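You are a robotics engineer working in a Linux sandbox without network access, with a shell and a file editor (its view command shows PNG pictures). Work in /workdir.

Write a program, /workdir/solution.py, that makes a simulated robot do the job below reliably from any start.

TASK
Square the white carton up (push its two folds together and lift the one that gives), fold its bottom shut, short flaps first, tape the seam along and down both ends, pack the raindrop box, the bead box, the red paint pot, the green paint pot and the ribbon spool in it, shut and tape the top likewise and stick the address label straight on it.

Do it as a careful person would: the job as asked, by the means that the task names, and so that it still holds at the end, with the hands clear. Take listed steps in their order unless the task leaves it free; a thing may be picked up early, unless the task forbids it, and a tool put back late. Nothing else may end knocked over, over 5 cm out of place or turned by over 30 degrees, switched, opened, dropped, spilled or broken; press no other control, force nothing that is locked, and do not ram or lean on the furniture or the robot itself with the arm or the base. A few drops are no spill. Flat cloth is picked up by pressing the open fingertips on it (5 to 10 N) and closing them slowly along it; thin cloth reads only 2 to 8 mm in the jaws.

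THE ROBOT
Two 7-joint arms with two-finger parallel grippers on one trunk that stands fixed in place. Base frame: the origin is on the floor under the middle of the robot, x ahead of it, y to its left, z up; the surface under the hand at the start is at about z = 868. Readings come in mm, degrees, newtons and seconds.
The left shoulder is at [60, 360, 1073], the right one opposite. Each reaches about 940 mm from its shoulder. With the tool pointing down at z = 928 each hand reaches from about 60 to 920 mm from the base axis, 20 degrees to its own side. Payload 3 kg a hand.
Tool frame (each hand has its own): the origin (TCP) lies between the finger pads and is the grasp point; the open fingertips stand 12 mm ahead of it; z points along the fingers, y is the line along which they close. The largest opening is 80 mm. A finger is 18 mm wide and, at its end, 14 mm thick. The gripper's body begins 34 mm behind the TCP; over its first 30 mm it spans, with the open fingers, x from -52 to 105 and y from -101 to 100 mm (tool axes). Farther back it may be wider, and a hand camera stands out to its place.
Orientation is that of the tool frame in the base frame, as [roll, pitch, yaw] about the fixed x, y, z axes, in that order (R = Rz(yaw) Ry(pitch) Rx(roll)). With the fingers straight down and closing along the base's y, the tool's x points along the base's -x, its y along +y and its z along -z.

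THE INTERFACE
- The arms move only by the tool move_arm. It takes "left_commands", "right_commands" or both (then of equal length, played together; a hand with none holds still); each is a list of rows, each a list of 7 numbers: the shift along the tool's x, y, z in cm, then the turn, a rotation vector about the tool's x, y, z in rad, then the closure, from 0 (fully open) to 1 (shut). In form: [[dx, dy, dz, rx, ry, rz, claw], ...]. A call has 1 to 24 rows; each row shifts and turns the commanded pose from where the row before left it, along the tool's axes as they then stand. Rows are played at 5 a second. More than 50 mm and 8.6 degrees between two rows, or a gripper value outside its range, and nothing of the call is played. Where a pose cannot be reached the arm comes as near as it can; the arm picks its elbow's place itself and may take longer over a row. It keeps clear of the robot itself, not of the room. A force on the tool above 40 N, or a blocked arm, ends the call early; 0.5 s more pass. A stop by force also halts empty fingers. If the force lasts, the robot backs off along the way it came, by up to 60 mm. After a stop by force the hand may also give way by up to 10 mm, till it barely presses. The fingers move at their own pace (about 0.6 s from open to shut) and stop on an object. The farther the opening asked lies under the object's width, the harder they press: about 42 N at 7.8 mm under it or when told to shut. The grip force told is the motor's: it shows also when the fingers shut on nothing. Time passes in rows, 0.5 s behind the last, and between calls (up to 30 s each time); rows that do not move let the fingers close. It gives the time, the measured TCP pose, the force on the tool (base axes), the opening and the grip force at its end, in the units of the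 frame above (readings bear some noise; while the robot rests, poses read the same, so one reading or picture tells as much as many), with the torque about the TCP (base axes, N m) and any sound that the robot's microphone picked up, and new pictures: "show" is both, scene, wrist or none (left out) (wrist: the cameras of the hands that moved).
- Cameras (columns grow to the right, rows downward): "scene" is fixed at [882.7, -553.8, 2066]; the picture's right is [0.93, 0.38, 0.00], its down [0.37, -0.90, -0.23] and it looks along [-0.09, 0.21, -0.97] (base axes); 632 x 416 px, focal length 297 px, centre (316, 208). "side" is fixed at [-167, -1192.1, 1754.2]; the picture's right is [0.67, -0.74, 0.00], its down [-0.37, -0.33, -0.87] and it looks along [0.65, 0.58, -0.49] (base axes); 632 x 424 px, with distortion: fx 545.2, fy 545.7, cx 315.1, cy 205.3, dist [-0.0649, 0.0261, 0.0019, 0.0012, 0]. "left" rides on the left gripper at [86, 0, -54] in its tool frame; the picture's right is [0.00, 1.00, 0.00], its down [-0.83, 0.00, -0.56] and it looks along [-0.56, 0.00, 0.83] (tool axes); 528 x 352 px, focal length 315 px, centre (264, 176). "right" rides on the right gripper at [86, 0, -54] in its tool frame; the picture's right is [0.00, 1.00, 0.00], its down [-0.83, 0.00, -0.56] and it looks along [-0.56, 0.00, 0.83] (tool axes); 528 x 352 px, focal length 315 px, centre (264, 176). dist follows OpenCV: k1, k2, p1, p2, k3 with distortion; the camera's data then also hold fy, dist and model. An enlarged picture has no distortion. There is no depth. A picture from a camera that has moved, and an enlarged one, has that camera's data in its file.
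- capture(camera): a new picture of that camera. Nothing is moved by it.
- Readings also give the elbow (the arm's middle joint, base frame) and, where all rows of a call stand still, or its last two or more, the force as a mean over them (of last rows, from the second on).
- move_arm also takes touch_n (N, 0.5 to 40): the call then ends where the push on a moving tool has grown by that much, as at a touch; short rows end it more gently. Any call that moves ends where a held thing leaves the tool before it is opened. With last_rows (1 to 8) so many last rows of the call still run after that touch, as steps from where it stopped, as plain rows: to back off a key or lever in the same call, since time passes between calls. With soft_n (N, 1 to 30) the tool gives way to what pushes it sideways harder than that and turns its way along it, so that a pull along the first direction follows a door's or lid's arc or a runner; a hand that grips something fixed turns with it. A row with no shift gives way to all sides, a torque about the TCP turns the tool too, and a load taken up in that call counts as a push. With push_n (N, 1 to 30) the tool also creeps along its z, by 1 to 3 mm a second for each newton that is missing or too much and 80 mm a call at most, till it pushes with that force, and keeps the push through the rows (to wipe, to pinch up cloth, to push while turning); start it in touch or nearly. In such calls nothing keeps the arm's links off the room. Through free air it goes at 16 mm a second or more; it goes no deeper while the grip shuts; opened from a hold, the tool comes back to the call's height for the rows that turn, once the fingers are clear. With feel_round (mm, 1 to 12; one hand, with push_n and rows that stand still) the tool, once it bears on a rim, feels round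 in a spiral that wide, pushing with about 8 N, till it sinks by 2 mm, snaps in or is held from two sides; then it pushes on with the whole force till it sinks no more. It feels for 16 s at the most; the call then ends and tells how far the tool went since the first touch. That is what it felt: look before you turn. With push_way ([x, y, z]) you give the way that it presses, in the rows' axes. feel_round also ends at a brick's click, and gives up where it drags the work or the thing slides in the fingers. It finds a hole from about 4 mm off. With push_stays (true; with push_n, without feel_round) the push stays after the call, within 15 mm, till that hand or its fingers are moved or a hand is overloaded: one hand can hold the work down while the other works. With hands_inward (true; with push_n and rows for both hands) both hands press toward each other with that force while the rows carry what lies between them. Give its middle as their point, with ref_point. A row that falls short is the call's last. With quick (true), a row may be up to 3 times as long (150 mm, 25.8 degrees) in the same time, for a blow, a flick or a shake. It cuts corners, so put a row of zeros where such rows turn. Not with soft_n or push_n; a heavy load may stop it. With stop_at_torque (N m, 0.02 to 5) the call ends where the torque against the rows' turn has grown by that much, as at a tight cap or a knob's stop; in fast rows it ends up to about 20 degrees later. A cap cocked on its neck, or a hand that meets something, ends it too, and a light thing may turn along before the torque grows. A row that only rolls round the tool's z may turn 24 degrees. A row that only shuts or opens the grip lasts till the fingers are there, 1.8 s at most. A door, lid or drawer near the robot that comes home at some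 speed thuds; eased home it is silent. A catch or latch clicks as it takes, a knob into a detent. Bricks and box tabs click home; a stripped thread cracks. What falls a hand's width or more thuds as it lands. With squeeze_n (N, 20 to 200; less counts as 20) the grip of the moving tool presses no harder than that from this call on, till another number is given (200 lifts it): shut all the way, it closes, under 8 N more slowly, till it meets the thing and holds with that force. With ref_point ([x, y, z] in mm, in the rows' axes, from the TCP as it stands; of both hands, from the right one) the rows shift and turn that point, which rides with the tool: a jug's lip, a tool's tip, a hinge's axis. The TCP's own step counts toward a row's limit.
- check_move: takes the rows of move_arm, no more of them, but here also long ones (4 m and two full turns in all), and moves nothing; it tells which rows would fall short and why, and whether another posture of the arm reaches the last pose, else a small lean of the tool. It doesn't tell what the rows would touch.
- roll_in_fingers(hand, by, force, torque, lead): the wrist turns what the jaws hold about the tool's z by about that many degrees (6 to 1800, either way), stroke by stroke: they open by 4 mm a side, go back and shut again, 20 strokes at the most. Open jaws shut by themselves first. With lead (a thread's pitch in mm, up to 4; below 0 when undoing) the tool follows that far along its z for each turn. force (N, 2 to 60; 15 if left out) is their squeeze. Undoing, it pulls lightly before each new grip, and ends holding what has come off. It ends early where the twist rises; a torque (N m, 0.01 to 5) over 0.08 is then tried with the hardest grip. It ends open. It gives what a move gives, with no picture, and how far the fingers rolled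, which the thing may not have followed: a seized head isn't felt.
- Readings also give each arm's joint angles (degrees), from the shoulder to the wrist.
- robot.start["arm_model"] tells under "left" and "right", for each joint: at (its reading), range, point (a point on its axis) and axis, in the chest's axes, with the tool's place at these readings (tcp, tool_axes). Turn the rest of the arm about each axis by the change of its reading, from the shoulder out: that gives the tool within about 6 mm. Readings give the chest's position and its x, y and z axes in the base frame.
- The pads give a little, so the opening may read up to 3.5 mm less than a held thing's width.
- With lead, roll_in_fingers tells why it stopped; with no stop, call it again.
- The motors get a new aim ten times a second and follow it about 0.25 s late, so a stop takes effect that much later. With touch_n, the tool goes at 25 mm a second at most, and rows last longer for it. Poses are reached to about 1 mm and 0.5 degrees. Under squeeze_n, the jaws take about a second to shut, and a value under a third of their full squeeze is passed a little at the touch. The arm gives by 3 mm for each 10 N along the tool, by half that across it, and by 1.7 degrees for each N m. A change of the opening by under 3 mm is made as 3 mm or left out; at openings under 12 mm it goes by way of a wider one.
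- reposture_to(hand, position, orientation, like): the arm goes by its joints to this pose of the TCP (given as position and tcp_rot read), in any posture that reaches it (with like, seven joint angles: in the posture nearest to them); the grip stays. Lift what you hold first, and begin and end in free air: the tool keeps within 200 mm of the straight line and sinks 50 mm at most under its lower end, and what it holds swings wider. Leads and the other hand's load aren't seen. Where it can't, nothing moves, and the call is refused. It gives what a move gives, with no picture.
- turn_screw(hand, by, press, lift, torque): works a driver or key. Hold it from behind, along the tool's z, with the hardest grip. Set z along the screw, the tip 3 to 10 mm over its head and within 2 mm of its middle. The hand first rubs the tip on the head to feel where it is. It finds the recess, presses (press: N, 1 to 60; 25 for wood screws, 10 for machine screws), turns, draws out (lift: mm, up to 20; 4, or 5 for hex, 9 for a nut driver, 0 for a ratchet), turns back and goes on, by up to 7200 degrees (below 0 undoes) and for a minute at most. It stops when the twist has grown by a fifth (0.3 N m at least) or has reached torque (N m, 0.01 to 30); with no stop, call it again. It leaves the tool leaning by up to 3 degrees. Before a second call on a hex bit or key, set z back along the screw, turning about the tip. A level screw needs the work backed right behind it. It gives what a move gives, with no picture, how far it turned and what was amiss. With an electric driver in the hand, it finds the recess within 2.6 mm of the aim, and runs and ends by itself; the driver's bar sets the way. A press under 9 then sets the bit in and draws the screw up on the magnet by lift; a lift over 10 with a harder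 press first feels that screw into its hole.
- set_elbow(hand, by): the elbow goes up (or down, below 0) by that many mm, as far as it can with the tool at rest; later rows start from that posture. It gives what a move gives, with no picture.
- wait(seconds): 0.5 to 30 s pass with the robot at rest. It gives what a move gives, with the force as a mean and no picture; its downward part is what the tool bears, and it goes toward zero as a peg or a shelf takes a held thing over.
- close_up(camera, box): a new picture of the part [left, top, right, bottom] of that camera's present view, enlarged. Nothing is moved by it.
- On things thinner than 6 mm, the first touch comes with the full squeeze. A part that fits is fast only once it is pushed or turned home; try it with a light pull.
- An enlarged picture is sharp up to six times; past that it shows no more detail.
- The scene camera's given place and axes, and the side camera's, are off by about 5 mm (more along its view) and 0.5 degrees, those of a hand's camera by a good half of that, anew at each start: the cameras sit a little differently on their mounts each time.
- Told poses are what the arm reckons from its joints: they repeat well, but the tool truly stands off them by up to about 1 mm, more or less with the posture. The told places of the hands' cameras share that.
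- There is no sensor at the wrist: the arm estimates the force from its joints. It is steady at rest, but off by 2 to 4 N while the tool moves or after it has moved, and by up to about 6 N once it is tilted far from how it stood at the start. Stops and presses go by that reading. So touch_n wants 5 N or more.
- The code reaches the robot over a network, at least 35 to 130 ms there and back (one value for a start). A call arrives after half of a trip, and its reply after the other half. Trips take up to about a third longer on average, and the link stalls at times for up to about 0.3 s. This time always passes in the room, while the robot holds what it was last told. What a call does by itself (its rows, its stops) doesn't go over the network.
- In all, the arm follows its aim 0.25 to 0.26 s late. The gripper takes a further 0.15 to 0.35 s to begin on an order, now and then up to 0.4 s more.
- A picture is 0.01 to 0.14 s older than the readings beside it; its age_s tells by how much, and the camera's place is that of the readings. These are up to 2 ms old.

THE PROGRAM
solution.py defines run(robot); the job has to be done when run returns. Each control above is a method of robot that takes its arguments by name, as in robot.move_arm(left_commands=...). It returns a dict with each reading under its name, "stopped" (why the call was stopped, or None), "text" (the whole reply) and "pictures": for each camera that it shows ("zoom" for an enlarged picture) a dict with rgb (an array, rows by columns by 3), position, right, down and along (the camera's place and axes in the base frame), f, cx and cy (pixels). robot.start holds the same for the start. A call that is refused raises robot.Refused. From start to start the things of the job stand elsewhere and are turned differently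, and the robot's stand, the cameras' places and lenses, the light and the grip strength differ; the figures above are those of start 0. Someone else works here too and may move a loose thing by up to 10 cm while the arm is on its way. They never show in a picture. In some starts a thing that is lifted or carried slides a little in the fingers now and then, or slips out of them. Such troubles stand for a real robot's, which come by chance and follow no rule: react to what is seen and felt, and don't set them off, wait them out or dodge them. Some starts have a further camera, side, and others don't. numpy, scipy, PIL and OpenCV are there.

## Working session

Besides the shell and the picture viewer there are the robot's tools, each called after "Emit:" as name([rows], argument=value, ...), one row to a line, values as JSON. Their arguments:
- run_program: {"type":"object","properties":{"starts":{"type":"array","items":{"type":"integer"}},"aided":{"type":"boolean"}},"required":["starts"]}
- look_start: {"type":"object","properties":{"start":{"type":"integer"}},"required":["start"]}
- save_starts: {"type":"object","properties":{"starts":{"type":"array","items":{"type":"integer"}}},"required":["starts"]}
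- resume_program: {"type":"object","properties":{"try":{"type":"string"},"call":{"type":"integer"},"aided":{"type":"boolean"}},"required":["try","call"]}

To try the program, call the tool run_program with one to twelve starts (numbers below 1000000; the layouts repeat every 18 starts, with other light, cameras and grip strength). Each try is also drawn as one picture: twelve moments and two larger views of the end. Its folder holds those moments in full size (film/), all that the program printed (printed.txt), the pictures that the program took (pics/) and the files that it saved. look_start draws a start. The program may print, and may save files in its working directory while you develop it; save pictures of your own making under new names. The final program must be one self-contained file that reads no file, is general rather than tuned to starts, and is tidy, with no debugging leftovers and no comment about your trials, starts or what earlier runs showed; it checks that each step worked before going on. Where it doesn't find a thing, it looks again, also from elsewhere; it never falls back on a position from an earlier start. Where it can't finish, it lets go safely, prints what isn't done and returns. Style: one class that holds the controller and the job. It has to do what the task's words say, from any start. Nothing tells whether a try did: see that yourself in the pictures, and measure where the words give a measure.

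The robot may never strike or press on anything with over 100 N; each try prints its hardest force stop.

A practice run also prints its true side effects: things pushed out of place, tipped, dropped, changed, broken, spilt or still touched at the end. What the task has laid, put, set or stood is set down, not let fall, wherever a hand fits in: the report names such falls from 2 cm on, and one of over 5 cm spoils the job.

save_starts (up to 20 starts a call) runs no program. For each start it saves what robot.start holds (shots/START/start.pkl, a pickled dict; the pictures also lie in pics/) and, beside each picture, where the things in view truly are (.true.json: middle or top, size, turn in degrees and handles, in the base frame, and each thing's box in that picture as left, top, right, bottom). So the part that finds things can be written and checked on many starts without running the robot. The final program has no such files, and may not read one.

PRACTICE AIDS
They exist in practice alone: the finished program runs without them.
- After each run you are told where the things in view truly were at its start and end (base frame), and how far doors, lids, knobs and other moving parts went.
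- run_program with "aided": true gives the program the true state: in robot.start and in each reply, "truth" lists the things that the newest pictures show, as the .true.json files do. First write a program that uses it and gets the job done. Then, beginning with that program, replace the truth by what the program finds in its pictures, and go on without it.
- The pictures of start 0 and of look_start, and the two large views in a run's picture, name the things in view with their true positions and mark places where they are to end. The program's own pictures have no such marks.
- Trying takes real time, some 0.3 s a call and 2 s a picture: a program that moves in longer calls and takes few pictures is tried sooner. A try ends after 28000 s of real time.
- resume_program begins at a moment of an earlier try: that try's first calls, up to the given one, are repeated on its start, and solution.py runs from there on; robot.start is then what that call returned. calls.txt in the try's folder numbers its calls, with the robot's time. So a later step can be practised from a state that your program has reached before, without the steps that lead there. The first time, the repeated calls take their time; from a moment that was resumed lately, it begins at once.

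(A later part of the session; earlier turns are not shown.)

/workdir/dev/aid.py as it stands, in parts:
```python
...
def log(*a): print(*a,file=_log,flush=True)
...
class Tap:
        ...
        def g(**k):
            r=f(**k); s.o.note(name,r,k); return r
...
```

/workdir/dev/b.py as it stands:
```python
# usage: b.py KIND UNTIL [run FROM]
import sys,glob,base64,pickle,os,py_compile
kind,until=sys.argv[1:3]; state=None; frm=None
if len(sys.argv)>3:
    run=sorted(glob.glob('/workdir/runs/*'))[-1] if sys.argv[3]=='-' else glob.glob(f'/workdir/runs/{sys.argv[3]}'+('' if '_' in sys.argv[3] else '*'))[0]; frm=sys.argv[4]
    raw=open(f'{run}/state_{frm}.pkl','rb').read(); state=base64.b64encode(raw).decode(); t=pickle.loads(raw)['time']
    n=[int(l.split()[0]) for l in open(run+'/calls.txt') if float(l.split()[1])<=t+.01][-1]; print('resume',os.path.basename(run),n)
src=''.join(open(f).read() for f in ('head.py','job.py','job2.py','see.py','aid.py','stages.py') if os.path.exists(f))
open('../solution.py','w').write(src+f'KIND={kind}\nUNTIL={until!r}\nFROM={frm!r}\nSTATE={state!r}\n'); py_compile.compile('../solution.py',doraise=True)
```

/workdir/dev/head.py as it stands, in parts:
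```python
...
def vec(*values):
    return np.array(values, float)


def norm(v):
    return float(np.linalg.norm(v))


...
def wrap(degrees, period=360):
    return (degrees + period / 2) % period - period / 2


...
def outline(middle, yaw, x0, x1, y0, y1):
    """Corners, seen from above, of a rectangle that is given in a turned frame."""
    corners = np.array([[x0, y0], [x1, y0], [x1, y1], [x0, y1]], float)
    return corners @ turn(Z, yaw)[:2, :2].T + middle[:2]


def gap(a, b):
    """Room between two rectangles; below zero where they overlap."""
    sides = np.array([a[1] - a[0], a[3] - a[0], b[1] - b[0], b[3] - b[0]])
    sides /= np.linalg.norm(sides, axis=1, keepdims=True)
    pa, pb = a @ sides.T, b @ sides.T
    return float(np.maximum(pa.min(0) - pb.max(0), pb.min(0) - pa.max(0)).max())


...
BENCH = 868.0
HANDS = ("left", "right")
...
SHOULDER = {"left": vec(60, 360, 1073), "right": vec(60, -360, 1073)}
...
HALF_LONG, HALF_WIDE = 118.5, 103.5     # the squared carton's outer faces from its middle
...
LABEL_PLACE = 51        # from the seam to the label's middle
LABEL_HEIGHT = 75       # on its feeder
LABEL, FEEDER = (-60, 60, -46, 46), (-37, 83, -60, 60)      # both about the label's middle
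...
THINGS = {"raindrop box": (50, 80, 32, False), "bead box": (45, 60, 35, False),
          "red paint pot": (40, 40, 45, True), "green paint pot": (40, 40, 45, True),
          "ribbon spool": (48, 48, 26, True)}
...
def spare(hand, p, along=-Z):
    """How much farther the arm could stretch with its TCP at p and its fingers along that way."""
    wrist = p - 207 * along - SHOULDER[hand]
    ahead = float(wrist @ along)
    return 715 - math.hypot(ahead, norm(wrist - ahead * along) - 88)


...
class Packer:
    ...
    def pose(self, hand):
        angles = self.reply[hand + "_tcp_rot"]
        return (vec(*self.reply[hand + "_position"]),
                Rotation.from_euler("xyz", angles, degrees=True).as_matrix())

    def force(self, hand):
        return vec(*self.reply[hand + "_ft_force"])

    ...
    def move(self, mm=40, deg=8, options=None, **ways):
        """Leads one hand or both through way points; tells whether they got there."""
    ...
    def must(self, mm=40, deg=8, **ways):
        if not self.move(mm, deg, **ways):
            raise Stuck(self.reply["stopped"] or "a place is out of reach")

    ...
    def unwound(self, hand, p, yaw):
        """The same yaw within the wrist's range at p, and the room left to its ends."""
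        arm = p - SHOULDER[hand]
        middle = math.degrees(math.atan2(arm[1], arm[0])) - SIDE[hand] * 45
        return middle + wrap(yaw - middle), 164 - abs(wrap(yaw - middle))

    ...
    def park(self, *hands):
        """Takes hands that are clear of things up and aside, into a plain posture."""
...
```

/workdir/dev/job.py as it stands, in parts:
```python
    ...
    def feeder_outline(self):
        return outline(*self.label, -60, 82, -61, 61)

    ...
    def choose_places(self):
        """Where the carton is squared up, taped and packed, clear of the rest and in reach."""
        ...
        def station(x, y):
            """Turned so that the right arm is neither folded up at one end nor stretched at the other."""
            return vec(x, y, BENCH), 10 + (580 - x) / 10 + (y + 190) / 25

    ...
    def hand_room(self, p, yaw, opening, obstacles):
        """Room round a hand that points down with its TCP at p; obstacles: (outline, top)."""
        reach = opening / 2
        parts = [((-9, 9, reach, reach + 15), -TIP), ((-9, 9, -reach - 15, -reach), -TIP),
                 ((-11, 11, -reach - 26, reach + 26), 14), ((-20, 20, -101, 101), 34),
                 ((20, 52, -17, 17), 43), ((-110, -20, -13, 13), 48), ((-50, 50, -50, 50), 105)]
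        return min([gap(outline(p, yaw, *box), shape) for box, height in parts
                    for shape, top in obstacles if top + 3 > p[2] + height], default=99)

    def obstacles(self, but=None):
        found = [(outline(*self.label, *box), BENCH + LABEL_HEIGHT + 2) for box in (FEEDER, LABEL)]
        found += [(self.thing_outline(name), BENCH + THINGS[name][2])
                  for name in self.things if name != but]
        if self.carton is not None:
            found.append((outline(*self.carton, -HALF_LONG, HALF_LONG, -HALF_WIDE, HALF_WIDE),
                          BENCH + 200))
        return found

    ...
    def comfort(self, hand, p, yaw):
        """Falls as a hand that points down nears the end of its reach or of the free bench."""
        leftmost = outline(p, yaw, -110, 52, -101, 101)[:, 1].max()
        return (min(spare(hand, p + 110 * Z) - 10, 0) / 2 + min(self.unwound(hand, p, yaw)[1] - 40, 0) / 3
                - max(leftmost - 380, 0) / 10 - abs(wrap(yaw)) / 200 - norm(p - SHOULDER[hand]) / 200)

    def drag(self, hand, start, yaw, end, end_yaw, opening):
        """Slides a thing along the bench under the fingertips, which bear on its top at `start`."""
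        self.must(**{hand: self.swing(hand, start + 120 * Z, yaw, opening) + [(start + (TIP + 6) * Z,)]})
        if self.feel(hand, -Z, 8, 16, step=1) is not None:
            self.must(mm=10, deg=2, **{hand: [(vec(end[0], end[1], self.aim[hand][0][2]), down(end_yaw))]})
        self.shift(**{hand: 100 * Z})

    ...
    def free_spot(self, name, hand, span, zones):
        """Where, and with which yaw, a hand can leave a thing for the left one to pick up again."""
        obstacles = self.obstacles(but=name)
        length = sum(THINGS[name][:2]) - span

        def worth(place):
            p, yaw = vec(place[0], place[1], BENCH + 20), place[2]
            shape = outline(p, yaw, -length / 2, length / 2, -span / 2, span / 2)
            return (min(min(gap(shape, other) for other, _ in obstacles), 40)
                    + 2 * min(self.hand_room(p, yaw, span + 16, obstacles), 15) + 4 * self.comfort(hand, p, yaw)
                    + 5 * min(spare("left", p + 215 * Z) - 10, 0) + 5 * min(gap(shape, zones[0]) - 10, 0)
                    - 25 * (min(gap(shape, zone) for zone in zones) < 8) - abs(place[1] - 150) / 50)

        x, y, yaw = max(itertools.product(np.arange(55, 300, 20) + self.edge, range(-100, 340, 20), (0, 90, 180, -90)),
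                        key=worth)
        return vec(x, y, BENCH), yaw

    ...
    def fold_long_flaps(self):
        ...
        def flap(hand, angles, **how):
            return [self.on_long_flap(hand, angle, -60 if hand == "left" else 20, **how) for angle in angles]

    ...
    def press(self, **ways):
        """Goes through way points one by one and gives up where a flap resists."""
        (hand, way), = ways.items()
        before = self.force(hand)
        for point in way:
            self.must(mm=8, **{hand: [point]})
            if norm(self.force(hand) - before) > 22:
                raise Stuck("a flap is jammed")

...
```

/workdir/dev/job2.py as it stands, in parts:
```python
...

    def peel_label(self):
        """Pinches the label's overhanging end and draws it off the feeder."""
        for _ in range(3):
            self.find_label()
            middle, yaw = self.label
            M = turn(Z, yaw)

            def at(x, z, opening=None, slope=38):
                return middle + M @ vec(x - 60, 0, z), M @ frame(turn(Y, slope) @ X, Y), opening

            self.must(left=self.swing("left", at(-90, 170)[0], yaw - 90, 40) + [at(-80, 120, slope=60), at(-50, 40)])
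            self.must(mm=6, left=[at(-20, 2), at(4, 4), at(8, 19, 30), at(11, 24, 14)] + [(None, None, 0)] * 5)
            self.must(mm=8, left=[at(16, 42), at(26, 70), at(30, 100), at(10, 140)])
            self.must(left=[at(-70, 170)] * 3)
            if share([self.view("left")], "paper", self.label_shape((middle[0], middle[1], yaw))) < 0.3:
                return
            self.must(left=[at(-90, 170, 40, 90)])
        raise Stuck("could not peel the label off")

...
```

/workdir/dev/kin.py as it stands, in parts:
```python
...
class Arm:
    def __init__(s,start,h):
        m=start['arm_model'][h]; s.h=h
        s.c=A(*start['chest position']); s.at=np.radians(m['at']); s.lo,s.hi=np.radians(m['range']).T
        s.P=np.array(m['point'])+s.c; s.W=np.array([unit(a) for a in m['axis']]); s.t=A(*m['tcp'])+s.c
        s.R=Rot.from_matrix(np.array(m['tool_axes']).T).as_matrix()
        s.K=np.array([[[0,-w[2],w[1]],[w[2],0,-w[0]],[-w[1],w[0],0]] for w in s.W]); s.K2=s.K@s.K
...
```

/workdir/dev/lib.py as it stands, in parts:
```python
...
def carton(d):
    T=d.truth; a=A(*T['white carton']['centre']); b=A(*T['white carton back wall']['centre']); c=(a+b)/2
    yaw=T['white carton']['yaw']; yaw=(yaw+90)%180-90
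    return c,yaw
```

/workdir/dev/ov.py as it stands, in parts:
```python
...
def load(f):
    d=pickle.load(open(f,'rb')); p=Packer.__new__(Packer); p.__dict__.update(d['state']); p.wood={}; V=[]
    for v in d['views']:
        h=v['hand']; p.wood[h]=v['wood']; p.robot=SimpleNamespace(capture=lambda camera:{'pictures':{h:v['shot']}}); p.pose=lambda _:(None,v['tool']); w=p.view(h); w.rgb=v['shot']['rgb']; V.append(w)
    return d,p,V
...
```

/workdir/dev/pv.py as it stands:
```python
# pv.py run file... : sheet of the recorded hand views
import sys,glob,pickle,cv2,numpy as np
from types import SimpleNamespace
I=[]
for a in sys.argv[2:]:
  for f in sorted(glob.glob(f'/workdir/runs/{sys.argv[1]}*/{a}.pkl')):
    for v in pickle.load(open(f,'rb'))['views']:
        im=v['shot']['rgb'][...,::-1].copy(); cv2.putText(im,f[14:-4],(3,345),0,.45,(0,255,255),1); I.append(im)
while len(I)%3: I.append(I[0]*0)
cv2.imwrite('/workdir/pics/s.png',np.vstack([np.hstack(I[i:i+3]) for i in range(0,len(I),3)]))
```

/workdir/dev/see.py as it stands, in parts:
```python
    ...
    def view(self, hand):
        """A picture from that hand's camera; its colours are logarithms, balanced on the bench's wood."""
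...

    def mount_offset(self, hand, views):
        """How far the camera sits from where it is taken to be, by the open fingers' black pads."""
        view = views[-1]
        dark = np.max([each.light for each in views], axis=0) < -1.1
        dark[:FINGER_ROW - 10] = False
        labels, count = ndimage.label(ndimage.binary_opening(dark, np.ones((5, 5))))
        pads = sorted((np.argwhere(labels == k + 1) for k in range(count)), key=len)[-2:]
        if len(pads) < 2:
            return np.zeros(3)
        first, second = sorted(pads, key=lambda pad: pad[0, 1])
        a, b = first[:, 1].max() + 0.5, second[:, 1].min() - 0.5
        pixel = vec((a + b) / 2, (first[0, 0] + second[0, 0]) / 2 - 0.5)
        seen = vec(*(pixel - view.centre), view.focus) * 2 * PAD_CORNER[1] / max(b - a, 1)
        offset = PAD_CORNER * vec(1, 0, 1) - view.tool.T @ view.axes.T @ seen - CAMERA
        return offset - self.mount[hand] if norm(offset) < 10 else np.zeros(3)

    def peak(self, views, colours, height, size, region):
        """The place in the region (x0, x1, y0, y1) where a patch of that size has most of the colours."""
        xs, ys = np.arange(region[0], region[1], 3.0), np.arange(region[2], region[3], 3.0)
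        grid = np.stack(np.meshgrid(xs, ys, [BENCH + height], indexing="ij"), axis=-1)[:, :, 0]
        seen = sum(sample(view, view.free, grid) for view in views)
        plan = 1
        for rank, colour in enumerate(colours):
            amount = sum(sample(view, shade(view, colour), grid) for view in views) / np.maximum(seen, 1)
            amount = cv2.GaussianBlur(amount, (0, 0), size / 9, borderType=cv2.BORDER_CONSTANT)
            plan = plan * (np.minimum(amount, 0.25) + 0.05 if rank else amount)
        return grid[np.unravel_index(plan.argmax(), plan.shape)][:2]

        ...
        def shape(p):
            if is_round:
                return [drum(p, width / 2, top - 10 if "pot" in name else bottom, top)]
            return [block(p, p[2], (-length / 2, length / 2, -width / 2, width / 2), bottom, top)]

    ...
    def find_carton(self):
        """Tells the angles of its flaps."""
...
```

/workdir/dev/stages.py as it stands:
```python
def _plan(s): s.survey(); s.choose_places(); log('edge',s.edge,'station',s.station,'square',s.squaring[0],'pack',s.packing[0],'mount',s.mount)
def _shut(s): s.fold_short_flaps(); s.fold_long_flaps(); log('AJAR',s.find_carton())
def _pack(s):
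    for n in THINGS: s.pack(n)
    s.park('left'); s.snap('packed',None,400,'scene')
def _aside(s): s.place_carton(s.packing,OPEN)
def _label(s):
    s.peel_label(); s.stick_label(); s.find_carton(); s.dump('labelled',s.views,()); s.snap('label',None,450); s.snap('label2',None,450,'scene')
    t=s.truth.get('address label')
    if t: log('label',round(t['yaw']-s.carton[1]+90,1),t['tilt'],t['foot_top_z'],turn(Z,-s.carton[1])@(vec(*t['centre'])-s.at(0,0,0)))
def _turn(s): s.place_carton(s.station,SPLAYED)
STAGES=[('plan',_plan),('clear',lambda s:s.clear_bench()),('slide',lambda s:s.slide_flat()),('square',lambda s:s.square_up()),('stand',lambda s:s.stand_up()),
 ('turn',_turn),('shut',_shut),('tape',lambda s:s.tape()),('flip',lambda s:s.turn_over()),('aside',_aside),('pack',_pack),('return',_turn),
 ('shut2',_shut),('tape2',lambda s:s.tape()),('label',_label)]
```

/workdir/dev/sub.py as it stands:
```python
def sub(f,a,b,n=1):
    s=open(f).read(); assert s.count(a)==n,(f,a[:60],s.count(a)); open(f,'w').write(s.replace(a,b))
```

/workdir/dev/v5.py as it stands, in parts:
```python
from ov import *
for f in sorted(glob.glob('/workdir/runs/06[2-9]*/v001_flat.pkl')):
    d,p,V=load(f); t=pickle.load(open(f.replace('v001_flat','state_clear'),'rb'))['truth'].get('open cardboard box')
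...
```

View /workdir/pics/s.png

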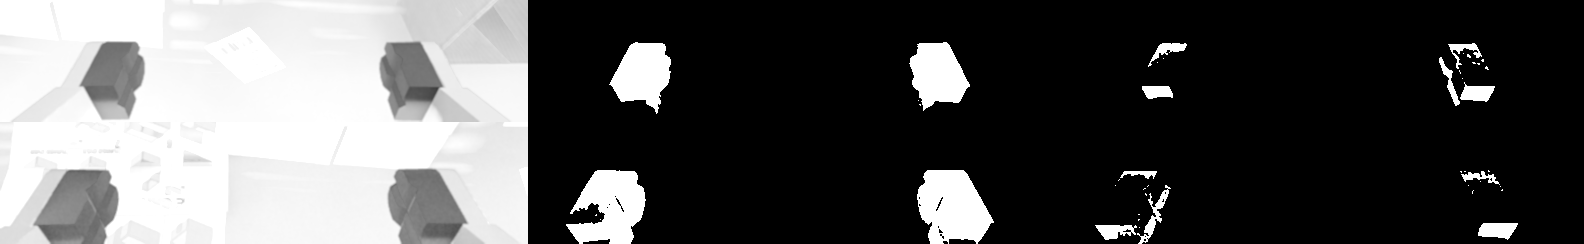

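Emit:
save_starts(starts=[20,18,19,21,22,23,24,25,26,27,28,29,101,202,303,404,505,606,707,808])

```text
shots/20: start.pkl, pics/000_scene.true.json, pics/000_right.true.json, pics/000_left.true.json, pics/000_side.true.json
shots/18: start.pkl, pics/000_scene.true.json, pics/000_right.true.json, pics/000_left.true.json, pics/000_side.true.json
shots/19: start.pkl, pics/000_scene.true.json, pics/000_right.true.json, pics/000_left.true.json, pics/000_side.true.json
shots/21: start.pkl, pics/000_scene.true.json, pics/000_right.true.json, pics/000_left.true.json, pics/000_side.true.json
shots/22: start.pkl, pics/000_scene.true.json, pics/000_right.true.json, pics/000_left.true.json, pics/000_side.true.json
shots/23: start.pkl, pics/000_scene.true.json, pics/000_right.true.json, pics/000_left.true.json, pics/000_side.true.json
shots/24: start.pkl, pics/000_scene.true.json, pics/000_right.true.json, pics/000_left.true.json, pics/000_side.true.json
shots/25: start.pkl, pics/000_scene.true.json, pics/000_right.true.json, pics/000_left.true.json, pics/000_side.true.json
shots/26: start.pkl, pics/000_scene.true.json, pics/000_right.true.json, pics/000_left.true.json, pics/000_side.true.json
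shots/27: start.pkl, pics/000_scene.true.json, pics/000_right.true.json, pics/000_left.true.json, pics/000_side.true.json
shots/28: start.pkl, pics/000_scene.true.json, pics/000_right.true.json, pics/000_left.true.json, pics/000_side.true.json
shots/29: start.pkl, pics/000_scene.true.json, pics/000_right.true.json, pics/000_left.true.json, pics/000_side.true.json
shots/101: start.pkl, pics/000_scene.true.json, pics/000_right.true.json, pics/000_left.true.json, pics/000_side.true.json
shots/202: start.pkl, pics/000_scene.true.json, pics/000_right.true.json, pics/000_left.true.json, pics/000_side.true.json
shots/303: start.pkl, pics/000_scene.true.json, pics/000_right.true.json, pics/000_left.true.json, pics/000_side.true.json
shots/404: start.pkl, pics/000_scene.true.json, pics/000_right.true.json, pics/000_left.true.json, pics/000_side.true.json
shots/505: start.pkl, pics/000_scene.true.json, pics/000_right.true.json, pics/000_left.true.json, pics/000_side.true.json
shots/606: start.pkl, pics/000_scene.true.json, pics/000_right.true.json, pics/000_left.true.json, pics/000_side.true.json
shots/707: start.pkl, pics/000_scene.true.json, pics/000_right.true.json, pics/000_left.true.json, pics/000_side.true.json
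shots/808: start.pkl, pics/000_scene.true.json, pics/000_right.true.json, pics/000_left.true.json, pics/000_side.true.json
```

```bash
cd /workdir/dev; cat > v6.py <<'E'
from ov import *
for f in sorted(glob.glob('/workdir/shots/*/start.pkl'),key=lambda f:int(f.split('/')[3])):
    s=pickle.load(open(f,'rb')); o=f.split('/')[3]
    for h in HANDS:
        c=s['pictures'][h]; R=Rotation.from_euler('xyz',s[h+'_tcp_rot'],degrees=True).as_matrix()
        o+=f" | {R.T@(vec(*c['position'])-s[h+'_position'])} {np.degrees(np.arcsin(R.T@c['along']))[:2]} f{c['f']:.0f} {c['rgb'].shape[:2]} {c['cx']:.0f},{c['cy']:.0f}"+(' dist' if 'dist' in c else '')
    print(o.replace('  ',' '),s['chest position'])
E
python3 v6.py
```

```text
0 | [ 86.6  0.2 -54.4] [-34.2  0.1] f315 (352, 528) 264,176 | [ 86.8  0.2 -53.2] [-34.2  0.1] f315 (352, 528) 264,176 [0.0, 0.0, 1072.9]
1 | [ 86.7  0.3 -54.6] [-34.2  0.1] f315 (352, 528) 264,176 | [ 86.5 -0.3 -52.9] [-34.2  0.1] f315 (352, 528) 264,176 [-0.2, -0.0, 1072.8]
2 | [ 86.7  0. -54.2] [-34.2  0. ] f315 (352, 528) 264,176 | [ 86.2 -0.6 -53. ] [-34.3  0.1] f315 (352, 528) 264,176 [0.0, 0.0, 1073.0]
3 | [ 85.9  0.2 -54.3] [-34.3 -0.1] f315 (352, 528) 264,176 | [ 86.2  0.3 -53. ] [-34.3 -0.1] f315 (352, 528) 264,176 [0.1, -0.1, 1073.0]
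4 | [ 85.9 -0.4 -54.3] [-34.3  0. ] f315 (352, 528) 264,176 | [ 86.1  0.2 -53.6] [-34.3  0. ] f315 (352, 528) 264,176 [0.0, -0.1, 1073.0]
5 | [ 86.  0.6 -54.5] [-34.2  0. ] f315 (352, 528) 264,176 | [ 86.6  0.5 -53.1] [-34.2  0.1] f315 (352, 528) 264,176 [-0.0, 0.0, 1073.0]
6 | [ 86.7  0.8 -54.3] [-34.3 -0. ] f315 (352, 528) 264,176 | [ 86.6 -0.2 -53.4] [-34.2 -0. ] f315 (352, 528) 264,176 [-0.0, -0.1, 1072.8]
7 | [ 86.1 -0.2 -54.3] [-34.3 -0. ] f315 (352, 528) 264,176 | [ 86.1  0.3 -53.3] [-34.2 -0.1] f315 (352, 528) 264,176 [-0.0, -0.2, 1073.1]
8 | [ 86.5 -0.6 -54.5] [-34.2 -0.1] f315 (352, 528) 264,176 | [ 85.6 -0.7 -52.6] [-34.2 -0.1] f315 (352, 528) 264,176 [0.0, 0.1, 1072.9]
9 | [ 85.7 -0.1 -54.5] [-34.2  0.1] f315 (352, 528) 264,176 | [ 86.1  0.6 -53. ] [-34.2  0.1] f315 (352, 528) 264,176 [0.1, -0.1, 1073.1]
10 | [ 85.5  0.2 -54.6] [-34.2 -0.1] f315 (352, 528) 264,176 | [ 86.2  0.7 -53.1] [-34.2 -0.1] f315 (352, 528) 264,176 [0.1, -0.0, 1073.1]
11 | [ 86.5  0.2 -54.6] [-34.3  0. ] f315 (352, 528) 264,176 | [ 86.4 -0.5 -53.4] [-34.3  0. ] f315 (352, 528) 264,176 [-0.1, 0.2, 1073.1]
12 | [ 85.8 -0.1 -54.2] [-34.2  0.1] f315 (352, 528) 264,176 | [ 85.9  0.4 -53.2] [-34.2  0.1] f315 (352, 528) 264,176 [0.0, 0.1, 1072.9]
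13 | [ 86.8 -0.5 -54.2] [-34.1 -0. ] f315 (352, 528) 264,176 | [ 85.9 -0.5 -53.1] [-34.1 -0. ] f315 (352, 528) 264,176 [-0.1, -0.1, 1073.2]
14 | [ 86.2 -0.4 -54.8] [-34.1 -0. ] f315 (352, 528) 264,176 | [ 85.8  0.1 -53.4] [-34.1 -0. ] f315 (352, 528) 264,176 [-0.0, 0.0, 1072.9]
15 | [ 85.8  0.1 -54.5] [-34.2  0. ] f315 (352, 528) 264,176 | [ 86.1  0.4 -52.7] [-34.2  0. ] f315 (352, 528) 264,176 [0.1, 0.1, 1072.9]
16 | [ 86.3  0.5 -54.5] [-34.2 -0. ] f315 (352, 528) 264,176 | [ 86.4  0. -53.1] [-34.2 -0. ] f315 (352, 528) 264,176 [-0.2, 0.1, 1073.0]
17 | [ 86.8  0.5 -54.7] [-34.1 -0.1] f315 (352, 528) 264,176 | [ 86.7 -0.2 -53. ] [-34.2 -0.1] f315 (352, 528) 264,176 [0.1, -0.1, 1073.0]
18 | [ 85.5  0.2 -54.2] [-34.2  0. ] f315 (352, 528) 264,176 | [ 86.6  0.3 -53.5] [-34.2  0. ] f315 (352, 528) 264,176 [-0.1, -0.1, 1072.9]
19 | [ 85.9  0.1 -54.5] [-34.2 -0.1] f315 (352, 528) 264,176 | [ 86.2  0.5 -53.1] [-34.3 -0. ] f315 (352, 528) 264,176 [0.0, -0.1, 1073.0]
20 | [ 85.9 -0.1 -54.4] [-34.2 -0. ] f315 (352, 528) 264,176 | [ 86.  0.4 -53.4] [-34.2  0. ] f315 (352, 528) 264,176 [0.1, -0.1, 1072.8]
21 | [ 86.5  0.7 -54.3] [-34.2 -0. ] f315 (352, 528) 264,176 | [ 86.9 -0.3 -53.2] [-34.2 -0. ] f315 (352, 528) 264,176 [-0.0, 0.1, 1073.0]
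22 | [ 86.6  0.4 -54.5] [-34.2  0.1] f315 (352, 528) 264,176 | [ 86.7 -0.3 -53. ] [-34.2  0.1] f315 (352, 528) 264,176 [0.1, 0.1, 1073.2]
23 | [ 86.5  0.5 -54.4] [-34.2  0. ] f315 (352, 528) 264,176 | [ 86.8  0.2 -53.1] [-34.3 -0. ] f315 (352, 528) 264,176 [-0.0, -0.1, 1073.0]
24 | [ 86.5  0.1 -54.4] [-34.3  0. ] f315 (352, 528) 264,176 | [ 86.5 -0.6 -53.2] [-34.2  0.1] f315 (352, 528) 264,176 [-0.1, 0.0, 1073.0]
25 | [ 86.2 -0.3 -54.1] [-34.3  0. ] f315 (352, 528) 264,176 | [ 86.  -0.4 -53.3] [-34.3  0. ] f315 (352, 528) 264,176 [-0.0, -0.1, 1073.0]
26 | [ 86.5 -0.5 -54.5] [-34.2 -0. ] f315 (352, 528) 264,176 | [ 86.2 -0.4 -53.4] [-34.2  0. ] f315 (352, 528) 264,176 [-0.0, 0.1, 1072.9]
27 | [ 86.4  0.5 -54. ] [-34.2  0.1] f315 (352, 528) 264,176 | [ 86.6  0.1 -53.5] [-34.3  0.1] f315 (352, 528) 264,176 [-0.1, -0.0, 1073.0]
28 | [ 86.  -0.2 -54.3] [-34.2 -0. ] f315 (352, 528) 264,176 | [ 85.9  0.6 -53.3] [-34.2 -0. ] f315 (352, 528) 264,176 [0.1, 0.0, 1073.1]
29 | [ 86.6  0.4 -54. ] [-34.3 -0.1] f315 (352, 528) 264,176 | [ 86.6  0.3 -52.8] [-34.3 -0. ] f315 (352, 528) 264,176 [-0.0, 0.2, 1073.0]
101 | [ 85.6 -0. -54.6] [-34.3 -0.1] f315 (352, 528) 264,176 | [ 85.8  0.6 -53. ] [-34.3 -0.1] f315 (352, 528) 264,176 [0.1, 0.2, 1072.8]
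202 | [ 85.6  0.3 -54.2] [-34.2  0. ] f315 (352, 528) 264,176 | [ 86.4  0.4 -53.1] [-34.2  0.1] f315 (352, 528) 264,176 [-0.1, 0.1, 1073.0]
303 | [ 86.3  0.5 -54.6] [-34.2  0.1] f315 (352, 528) 264,176 | [ 86.7  0.1 -53.3] [-34.2  0.1] f315 (352, 528) 264,176 [0.2, -0.1, 1073.0]
404 | [ 86.5 -0.3 -54.7] [-34.3  0.1] f315 (352, 528) 264,176 | [ 86.1 -0.6 -52.8] [-34.2  0. ] f315 (352, 528) 264,176 [-0.2, -0.0, 1073.0]
505 | [ 85.8 -0.3 -54.3] [-34.2  0.1] f315 (352, 528) 264,176 | [ 85.4  0.2 -52.9] [-34.2  0.1] f315 (352, 528) 264,176 [0.0, 0.1, 1073.0]
606 | [ 85.8 -0.2 -54.3] [-34.2  0.1] f315 (352, 528) 264,176 | [ 85.9  0.3 -53. ] [-34.2  0. ] f315 (352, 528) 264,176 [-0.2, 0.1, 1073.2]
707 | [ 86.1  0.5 -54.4] [-34.2  0. ] f315 (352, 528) 264,176 | [ 86.5  0.6 -53.3] [-34.2 -0. ] f315 (352, 528) 264,176 [-0.1, -0.0, 1072.9]
808 | [ 86.5  0.6 -54.5] [-34.2 -0. ] f315 (352, 528) 264,176 | [ 86.8 -0.1 -53. ] [-34.2 -0. ] f315 (352, 528) 264,176 [-0.1, -0.0, 1072.9]
```

```bash
cd /workdir/dev; sed -i 's/return offset - self.mount\[hand\] if norm(offset) < 10/return offset - self.mount[hand] if norm(offset) < 25/' see.py; cat > v6.py <<'E'
from ov import *
import inspect
src=open('see.py').read(); i=src.index('    def mount_offset'); j=src.index('    def peak')
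fs={}
for th in(-1.1,-0.9):
    ns=dict(globals()); exec('class A:\n'+src[i:j].replace('< -1.1',f'< {th}'),ns); fs[th]=ns['A'].mount_offset
for f in sorted(glob.glob('/workdir/runs/06[2-9]*/v001_flat.pkl')):
    d,p,V=load(f); p.mount={h:np.zeros(3) for h in HANDS}
    print(f[14:25],*[fs[t](p,h,[v for v in V if v.hand==h]) for h in HANDS for t in fs])
O=[]
for f in sorted(glob.glob('/workdir/shots/*/start.pkl')):
    s=pickle.load(open(f,'rb')); p=Packer(SimpleNamespace(start=s,capture=lambda camera:s))
    for h in HANDS: O.append(fs[-1.1](p,h,[p.view(h)]))
O=np.array(O); A=np.array([[0,1,0],[-.83,0,-.56],[-.56,0,.83]]); print((np.abs(O).sum(1)==0).sum(),(O@A.T).std(0),(O@A.T).mean(0),np.sort(np.linalg.norm(O,axis=1))[-8:])
E
python3 v6.py
```

```text
062_start8/ [-0.6 -1.6 -0.9] [-0.2 -1.8 -1.2] [ 4.6 -1.7 -6.2] [ 5.3 -1.7 -7. ]
063_start0/ [-2.   2.3 -0.9] [-2.   2.4 -1.3] [ 0.6 -0.3  2. ] [ 1.  -0.3  1.3]
063_start1/ [ 4.1  1.5 -2. ] [ 4.4  1.6 -2.4] [-0.8 -0.5  0.5] [-0.5 -0.6  0.2]
063_start17 [-0.2  0.5 -0.1] [ 0.4  0.5 -0.8] [ 2.2  2.5 -0.1] [ 2.9  2.5 -0.7]
063_start4/ [ 0.4 -2.4 -0.7] [ 0.9 -2.4 -1.4] [-3.1  0.6  3.8] [-2.6  0.6  3.2]
063_start5/ [-1.4 -0.4  0.6] [-0.7 -0.4  0. ] [ 4.8 -0.6 -4.9] [ 4.7 -0.6 -5. ]
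064_start0/ [-1.9  2.3 -0.8] [-1.9  2.5 -1.3] [ 0.5 -0.3  1.9] [ 0.9 -0.3  1.1]
064_start1/ [ 4.1  1.5 -2.1] [ 4.3  1.7 -2.5] [-0.9 -0.5  0.4] [-0.7 -0.7  0. ]
064_start17 [-0.3  0.3 -0.2] [ 0.3  0.3 -0.9] [ 2.3  2.6 -0. ] [ 3.   2.6 -0.6]
068_start18 [ 1.2 -1.1 -1.2] [ 1.6 -0.9 -1.5] [ 1.9 -1.1 -1.3] [ 2.1 -1.3 -1.7]
068_start19 [ 2.1  3.3 -2.2] [ 2.5  3.1 -2.5] [1.3 0.5 1.9] [1.5 0.4 1.6]
068_start20 [ 2.1  0.3 -0.2] [ 2.5  0.3 -0.9] [-7.3  3.   9.1] [-6.9  3.   8.6]
068_start21 [ 2.1 -1.4 -3.3] [ 2.6 -1.7 -4.2] [ 3.7  1.4 -2.9] [ 3.9  1.2 -3.3]
2 [1.9 1.8 3.5] [ 0.1 -0.  -1.2] [ 7.   7.   7.3  7.9  8.   8.8 11.4 11.6]
```

```bash
cd /workdir/dev; sed -i 's/axis=0) < -1.1/axis=0) < -1/' see.py; cp stages.py stages.bak; cat >> stages.py <<'E'
def _x(s):
    s.park(*HANDS); p=s.aim['left'][0]
    s.move(left=[(vec(800,360,1200),)])
    for rows in ([[-3,0,0,0,0,0,0]]*4,[[3,0,0,0,0,0,0]]*2,[[-3,0,0,0,0,0,0]]*4+[[3,0,0,0,0,0,0]]*4,[[3,0,0,0,0,0,0]]*2):
        r=s.robot.move_arm(left_commands=rows); log(r['left_position'],r['stopped'],[l for l in r['text'].split('\n') if 'short' in l or 'command' in l])
STAGES=[('x',_x)]
E
python3 b.py Dev x; cp stages.bak stages.py
```

```text
(no output)
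```

Emit:
run_program(starts=[17], aided=true)

```text
start 17: the program ran to its end; ended at 13 s after 7 calls; force stops 0; side effects: none; picture: runs/070_start17/film.png
truly, at the start (base frame, mm): white carton middle [610.0, -80.0, 870.0], turned -90.0 degrees; raindrop box middle [645.0, 97.0, 884.0], turned 3.0 degrees; white carton inside top [570.0, -80.0, 971.0], turned -90.0 degrees; bead box middle [632.0, 287.0, 885.0], turned 33.0 degrees; red paint pot middle [499.0, 150.0, 890.0], turned -123.0 degrees; green paint pot middle [492.0, 313.0, 890.0], turned 19.0 degrees; ribbon spool middle [479.0, 242.0, 881.0], turned -117.0 degrees; address label middle [758.0, 150.0, 943.0], turned -90.0 degrees; white carton left wall middle [610.0, -65.0, 877.0], turned to 2.0 degrees (shut 90.0, open 0.0); white carton left bottom flap middle [518.0, -65.0, 877.0], turned to 0.0 degrees (shut 90.0, open 0.0); white carton front bottom flap middle [514.0, -80.0, 870.0], turned to 0.0 degrees (shut 90.0, open 0.0); white carton left top flap middle [702.0, -65.0, 877.0], turned to 0.0 degrees (shut 90.0, open 0.0); white carton front top flap middle [706.0, -80.0, 870.0], turned to 0.0 degrees (shut 90.0, open 0.0); white carton back wall middle [610.0, -280.0, 881.0], turned to 178.0 degrees (shut 90.0, open 0.0); white carton back bottom flap middle [514.0, -280.0, 881.0], turned to 0.0 degrees (shut 90.0, open 0.0); white carton right bottom flap middle [518.0, -295.0, 873.0], turned to -0.0 degrees (shut 90.0, open 0.0)
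truly, at the end (base frame, mm): white carton middle [610.0, -80.0, 870.0], turned -90.0 degrees; raindrop box middle [645.0, 97.0, 884.0], turned 3.0 degrees; white carton inside top [570.0, -80.0, 971.0], turned -90.0 degrees; bead box middle [632.0, 287.0, 885.0], turned 33.0 degrees; red paint pot middle [499.0, 150.0, 890.0], turned -123.0 degrees; green paint pot middle [492.0, 313.0, 890.0], turned 19.0 degrees; ribbon spool middle [479.0, 242.0, 881.0], turned -117.0 degrees; address label middle [758.0, 150.0, 943.0], turned -90.0 degrees; label feeder middle [781.0, 150.0, 905.0], turned -90.0 degrees; open cardboard box middle [717.0, 678.0, 988.0], turned -87.0 degrees; white carton back bottom flap middle [514.0, -280.0, 881.0], turned to 0.0 degrees (shut 90.0, open 0.0); white carton right bottom flap middle [518.0, -295.0, 873.0], turned to -0.0 degrees (shut 90.0, open 0.0); red tape gun middle [619.0, -516.0, 897.0], turned 10.0 degrees
truly, parts that move: white carton left wall turns from 90 (shut) to 0 (open) degrees: 2 at the start, 2 to 2 on the way, 2 at the end; white carton left bottom flap turns from 90 (shut) to 0 (open) degrees: 0 at the start, 0 to 0 on the way, 0 at the end; white carton front bottom flap turns from 90 (shut) to 0 (open) degrees: 0 at the start, 0 to 0 on the way, 0 at the end; white carton left top flap turns from 90 (shut) to 0 (open) degrees: 0 at the start, 0 to 0 on the way, 0 at the end; white carton front top flap turns from 90 (shut) to 0 (open) degrees: 0 at the start, 0 to 0 on the way, 0 at the end; white carton back wall turns from 90 (shut) to 0 (open) degrees: 178 at the start, 178 to 178 on the way, 178 at the end; white carton back bottom flap turns from 90 (shut) to 0 (open) degrees: 0 at the start, 0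 to 0 on the way, 0 at the end; white carton right bottom flap turns from 90 (shut) to 0 (open) degrees: -0 at the start, -0 to -0 on the way, -0 at the end
```

```bash
cd /workdir/dev; grep '^\[' ../runs/069*/log.txt; grep -h '_x L' ../runs/069*/log.txt | head -1
```

```text
grep: ../runs/069*/log.txt: No such file or directory
grep: ../runs/069*/log.txt: No such file or directory
```

```bash
cd /workdir/dev; grep '^\[' ../runs/070*/log.txt; grep -h '_x L' ../runs/070*/log.txt | head -1
```

```text
[784.7, 364.4, 1200.8] None ['left hand out of reach, approached as far as the arm can: row 1 (row 1: the arm is stretched; short by 30.0 mm and 0.0 degrees)']
[726.0, 364.2, 1199.8] None []
[785.2, 363.8, 1200.0] None ['left hand out of reach, approached as far as the arm can: row 3 (row 3: the arm is stretched; short by 31.0 mm and 0.0 degrees)']
[724.5, 363.8, 1199.7] None []
7 _x L[ 785  364 1200] F[ 0  1 -2] w80 SHORT (row 11: the arm is stretched; short by 16.0 mm and 0.0 degrees) | C[610 -80 870] y-90 t0
```

```bash
cd /workdir/dev; python3 - <<'E'
from sub import sub
sub('job.py','''        found = [(outline(*self.label, *box), BENCH + LABEL_HEIGHT + 2) for box in (FEEDER, LABEL)]
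''','''        found = [(outline(*self.label, *box), BENCH + LABEL_HEIGHT + 2) for box in (FEEDER, LABEL)]
        found.append((outline(vec(self.edge, self.left_end - 6), 0, 0, 500, 0, 400), BENCH + 250))
''')
sub('job.py','''((-50, 50, -50, 50), 105)]''','''((-56, 56, -56, 56), 105)]''')
sub('job.py','''        """Falls as a hand that points down nears the end of its reach or of the free bench."""
        leftmost = outline(p, yaw, -110, 52, -101, 101)[:, 1].max()
        return (min(spare(hand, p + 110 * Z) - 10, 0) / 2 + min(self.unwound(hand, p, yaw)[1] - 40, 0) / 3
                - max(leftmost - 380, 0) / 10 - abs(wrap(yaw)) / 200 - norm(p - SHOULDER[hand]) / 200)''','''        """Falls as a hand that points down nears the end of its reach or of its wrist's range."""
        return (min(spare(hand, p + 110 * Z) - 10, 0) / 2 + min(self.unwound(hand, p, yaw)[1] - 40, 0) / 3
                - abs(wrap(yaw)) / 200 - norm(p - SHOULDER[hand]) / 200)''')
sub('job.py','''        x, y, yaw = max(itertools.product(np.arange(55, 300, 20) + self.edge, range(-100, 340, 20), (0, 90, 180, -90)),
                        key=worth)''','''        x, y, yaw = max(itertools.product(np.arange(55, 300, 20) + self.edge, np.arange(-100, self.left_end - 115, 20),
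                                          (0, 90, 180, -90)), key=worth)''')
sub('job.py','''        """Goes through way points one by one and gives up where a flap resists."""''','''        """Goes through way points one by one, as far as the other arm allows, and gives up where a flap resists."""''')
sub('job.py','''            self.must(mm=8, **{hand: [point]})
            if norm(self.force(hand) - before) > 22:''','''            self.move(mm=8, **{hand: [point]})
            if self.reply["stopped"] or norm(self.force(hand) - before) > 22:''')
sub('job.py','''-60 if hand == "left" else 20''','''-64 if hand == "left" else 20''')
sub('job2.py','''    def peel_label(self):''','''    def clear_feeder(self):
        """Slides the shut carton out of the low way that the hand takes to the label."""
        lane = outline(*self.label, -245, 0, -30, 30), outline(*self.label, -165, 0, -60, 115)
        others = self.feeder_outline(), outline(*self.gun, -155, 160, -65, 65)

        def body(p):
            return outline(p, self.carton[1], -HALF_LONG, HALF_LONG, -HALF_WIDE, HALF_WIDE)

        def worth(step):
            start, goal = self.carton[0], self.carton[0] + step
            return min(min(gap(body(goal), part) for part in lane) - 12,
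                       min(gap(body(start + k * step), other) for k in (0.3, 0.6, 1) for other in others) - 12,
                       goal[0] - self.edge - 100, self.left_end - goal[1] - 230,
                       spare("left", goal + vec(48, LABEL_PLACE, 150)) - 5, 0) - norm(step) / 50

        for _ in range(3):
            middle, yaw = self.carton
            if min(gap(body(middle), part) for part in lane) > 0:
                return
            step = max((vec(x, y, 0) for x in range(-100, 61, 10) for y in range(-150, 401, 10)), key=worth)
            top = middle + (self.top + 2) * Z
            self.drag("left", top, yaw, top + step, yaw, 80)
            self.carton = middle + step, yaw
            self.find_carton()

    def peel_label(self):''')
sub('stages.py','''    s.peel_label();''','''    s.clear_feeder(); s.peel_label();''')
E
cat > w3.py <<'E'
from ov import *
import json
EDGES=[510,425,432,435,385,372,375,488,385,470,437,452,520,490,385,485,430,430]
LEFT=[378,321,324,320,273,324,424,420,270,374,300,420,340,474,320,400,320,474]
def setup(k):
    T={}
    for f in glob.glob(f'/workdir/shots/{k}/pics/*.true.json'): T.update({x['name']:x for x in json.load(open(f))['things']})
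    p=Packer.__new__(Packer); p.edge=EDGES[k]; p.left_end=LEFT[k]; g=lambda n,o:(vec(*T[n]['centre']),wrap(T[n]['yaw']+o))
    p.label=g('address label',90); p.gun=g('red tape gun',0); p.flat=g('white carton',90); p.carton=None
    p.things={n:(g(n,90)[0]*vec(1,1,0)+BENCH*Z,g(n,90)[1]) for n in THINGS}; p.choose_places(); return p
if __name__=='__main__':
  for k in range(18):
    try: p=setup(k)
    except KeyError as e: print(k,e); continue
    p.carton=p.station[0]+vec(0,-4,0),p.station[1]+2; p.top=94; L=[]; p.drag=lambda h,a,y,b,*_:L.append(b-a); p.find_carton=lambda:0; p.clear_feeder()
    print(k,p.station[0][:2],p.label[0][:2],p.label[1],p.gun[0][:2],L)
E
python3 w3.py
```

```text
0 'red tape gun'
1 'red tape gun'
2 'red tape gun'
3 'red tape gun'
4 'red tape gun'
5 'red tape gun'
6 'red tape gun'
7 'red tape gun'
8 'red tape gun'
9 'red tape gun'
10 'red tape gun'
11 'red tape gun'
12 'red tape gun'
13 'red tape gun'
14 'red tape gun'
15 'red tape gun'
16 'red tape gun'
17 'red tape gun'
```

```bash
cd /workdir/dev; cat w1.py | head -12 | cut -c1-260
```

```text
from v3 import *
def setup(s):
    p,T=get(s); p.edge=EDGES[s]
    t=T['address label']; p.label=vec(*t['centre']),t['yaw']+90

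    t=T['white carton inside']; yaw=t['yaw']+90; p.flat=vec(*t['top'][:2],BENCH)+turn(Z,yaw)@X*40,yaw
    p.things={n:(vec(*T[n]['centre'][:2],BENCH),0 if THINGS[n][3] else T[n]['yaw']+90) for n in THINGS}
    return p,T
if __name__=='__main__':
  for s in range(18):
    p,T=setup(s); o=f"{s} lab{p.label[0][:2]} y{p.label[1]:.0f}"
    for n in THINGS:
```

```bash
cd /workdir/dev; head -12 v3.py | cut -c1-260; cat w2.py | head -8 | cut -c1-260
```

```text
import pickle,json,glob,time,sys
exec(open('head.py').read()+open('job.py').read()+open('see.py').read())
np.set_printoptions(precision=1,suppress=True,linewidth=200)
EDGES=[510,425,432,435,385,372,375,488,385,470,437,452,520,490,385,485,430,430]
class Fake:
    def __init__(s,st): s.start=st
    def capture(s,camera): return s.start
def get(s):
    st=pickle.load(open(f'/workdir/shots/{s}/start.pkl','rb')); T={}
    for f in glob.glob(f'/workdir/shots/{s}/pics/*.true.json'):
        for t in json.load(open(f))['things']: T[t['name']]=t
    return Packer(Fake(st)),T
from w1 import *
def draw(p,extra=()):
    im=np.full((300,420,3),255,np.uint8)
    def P(q): return np.round(np.c_[(400-q[:,1])*.55,(950-q[:,0])*.5]).astype(np.int32)
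    def poly(q,c): cv2.polylines(im,[P(q)],True,c,1,cv2.LINE_AA)
    poly(outline(*p.label,-37,83,-60,60),(0,0,0)); poly(outline(*p.label,-60,60,-46,46),(120,120,120)); poly(outline(*p.flat,*FLAT),(180,180,180))
    poly(outline(vec(p.edge,0),0,0,570,-900,600),(90,140,190))
    for n,c in zip(THINGS,[(255,0,0),(0,140,255),(0,0,255),(0,160,0),(255,0,255)]):
```

```bash
cd /workdir/dev; sed -i "s/p.gun=g('red tape gun',0); p.flat=g('white carton',90);/p.flat=g('white carton',90); p.gun=vec(p.edge+190,p.flat[0][1]-450,897),0;/" w3.py; python3 w3.py
```

```text
0 [ 642. -115.] [858.  50.] 0.0 [ 700. -630.] [array([  0., -30.,   0.])]
1 [ 574. -195.] [765.  21.] -8.0 [ 615. -687.] []
2 [ 582. -180.] [763.  29.] 33.0 [ 622. -685.] [array([-30., -70.,   0.])]
3 [ 566. -235.] [816. -88.] 4.0 [ 625. -695.] [array([-30., -30.,   0.])]
4 [ 546. -225.] [754. -50.] 0.0 [ 575. -669.] [array([  0., -30.,   0.])]
5 [ 546. -200.] [730.  12.] -16.0 [ 562. -688.] []
6 'white carton'
7 [ 630. -120.] [808. 100.] 0.0 [ 678. -580.] []
8 [ 530. -265.] [708. -50.] 0.0 [ 575. -730.] []
9 [ 602. -180.] [871. -29.] 2.0 [ 660. -647.] [array([-10., -20.,   0.])]
10 'white carton'
11 [ 602. -145.] [808. 100.] 0.0 [ 642. -580.] []
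12 [ 646. -115.] [870.  48.] 11.0 [ 710. -710.] [array([-20., -60.,   0.])]
13 [ 634. -100.] [808. 150.] 0.0 [ 680. -530.] []
14 [ 546. -200.] [786. -31.] -28.0 [ 575. -679.] []
15 'white carton'
16 [ 566. -230.] [805. -76.] 6.0 [ 620. -740.] [array([-30., -30.,   0.])]
17 [ 586. -105.] [758. 150.] 0.0 [ 620. -530.] []
```

```bash
cd /workdir/dev; python3 pv.py 068_start20 'v*packed' 'v*stayed' >/dev/null; python3 - <<'E'
import cv2
a=cv2.imread('/workdir/pics/s.png'); cv2.imwrite('/workdir/pics/s.png',a[:704])
E
grep -h PACKED ../runs/068*/log.txt | cut -c8-80 | tr '\n' ';' | sed 's/ \+/ /g'
```

```text
raindrop box [ 0.9 -54.6 23. ] -91.0 0;bead box [ 0.3 71.4 25. ] 179.0 0;red paint pot [25.1 9.7 30. ] -33.0 0;green paint pot [-25.9 9.1 30. ] -45.0 0;ribbon spool [ -0.3 -37.6 52. ] -124.0 0;raindrop box [ 1.1 -56.5 23. ] 89.0 0;bead box [-0.1 72.5 25. ] -1.0 0;red paint pot [26.5 11.7 30. ] 57.0 0;green paint pot [-25.5 9.2 30. ] -9.0 0;ribbon spool [ 0.9 -39.5 52. ] 136.0 0;raindrop box [ -0.6 -55.4 23. ] -91.0 0;bead box [ 0.8 73.6 25. ] 180.0 0;red paint pot [26.6 10. 30. ] 76.0 0;green paint pot [-25.4 10.3 30. ] 86.0 0;ribbon spool [ -0.8 -38.4 52. ] -143.0 0;
```

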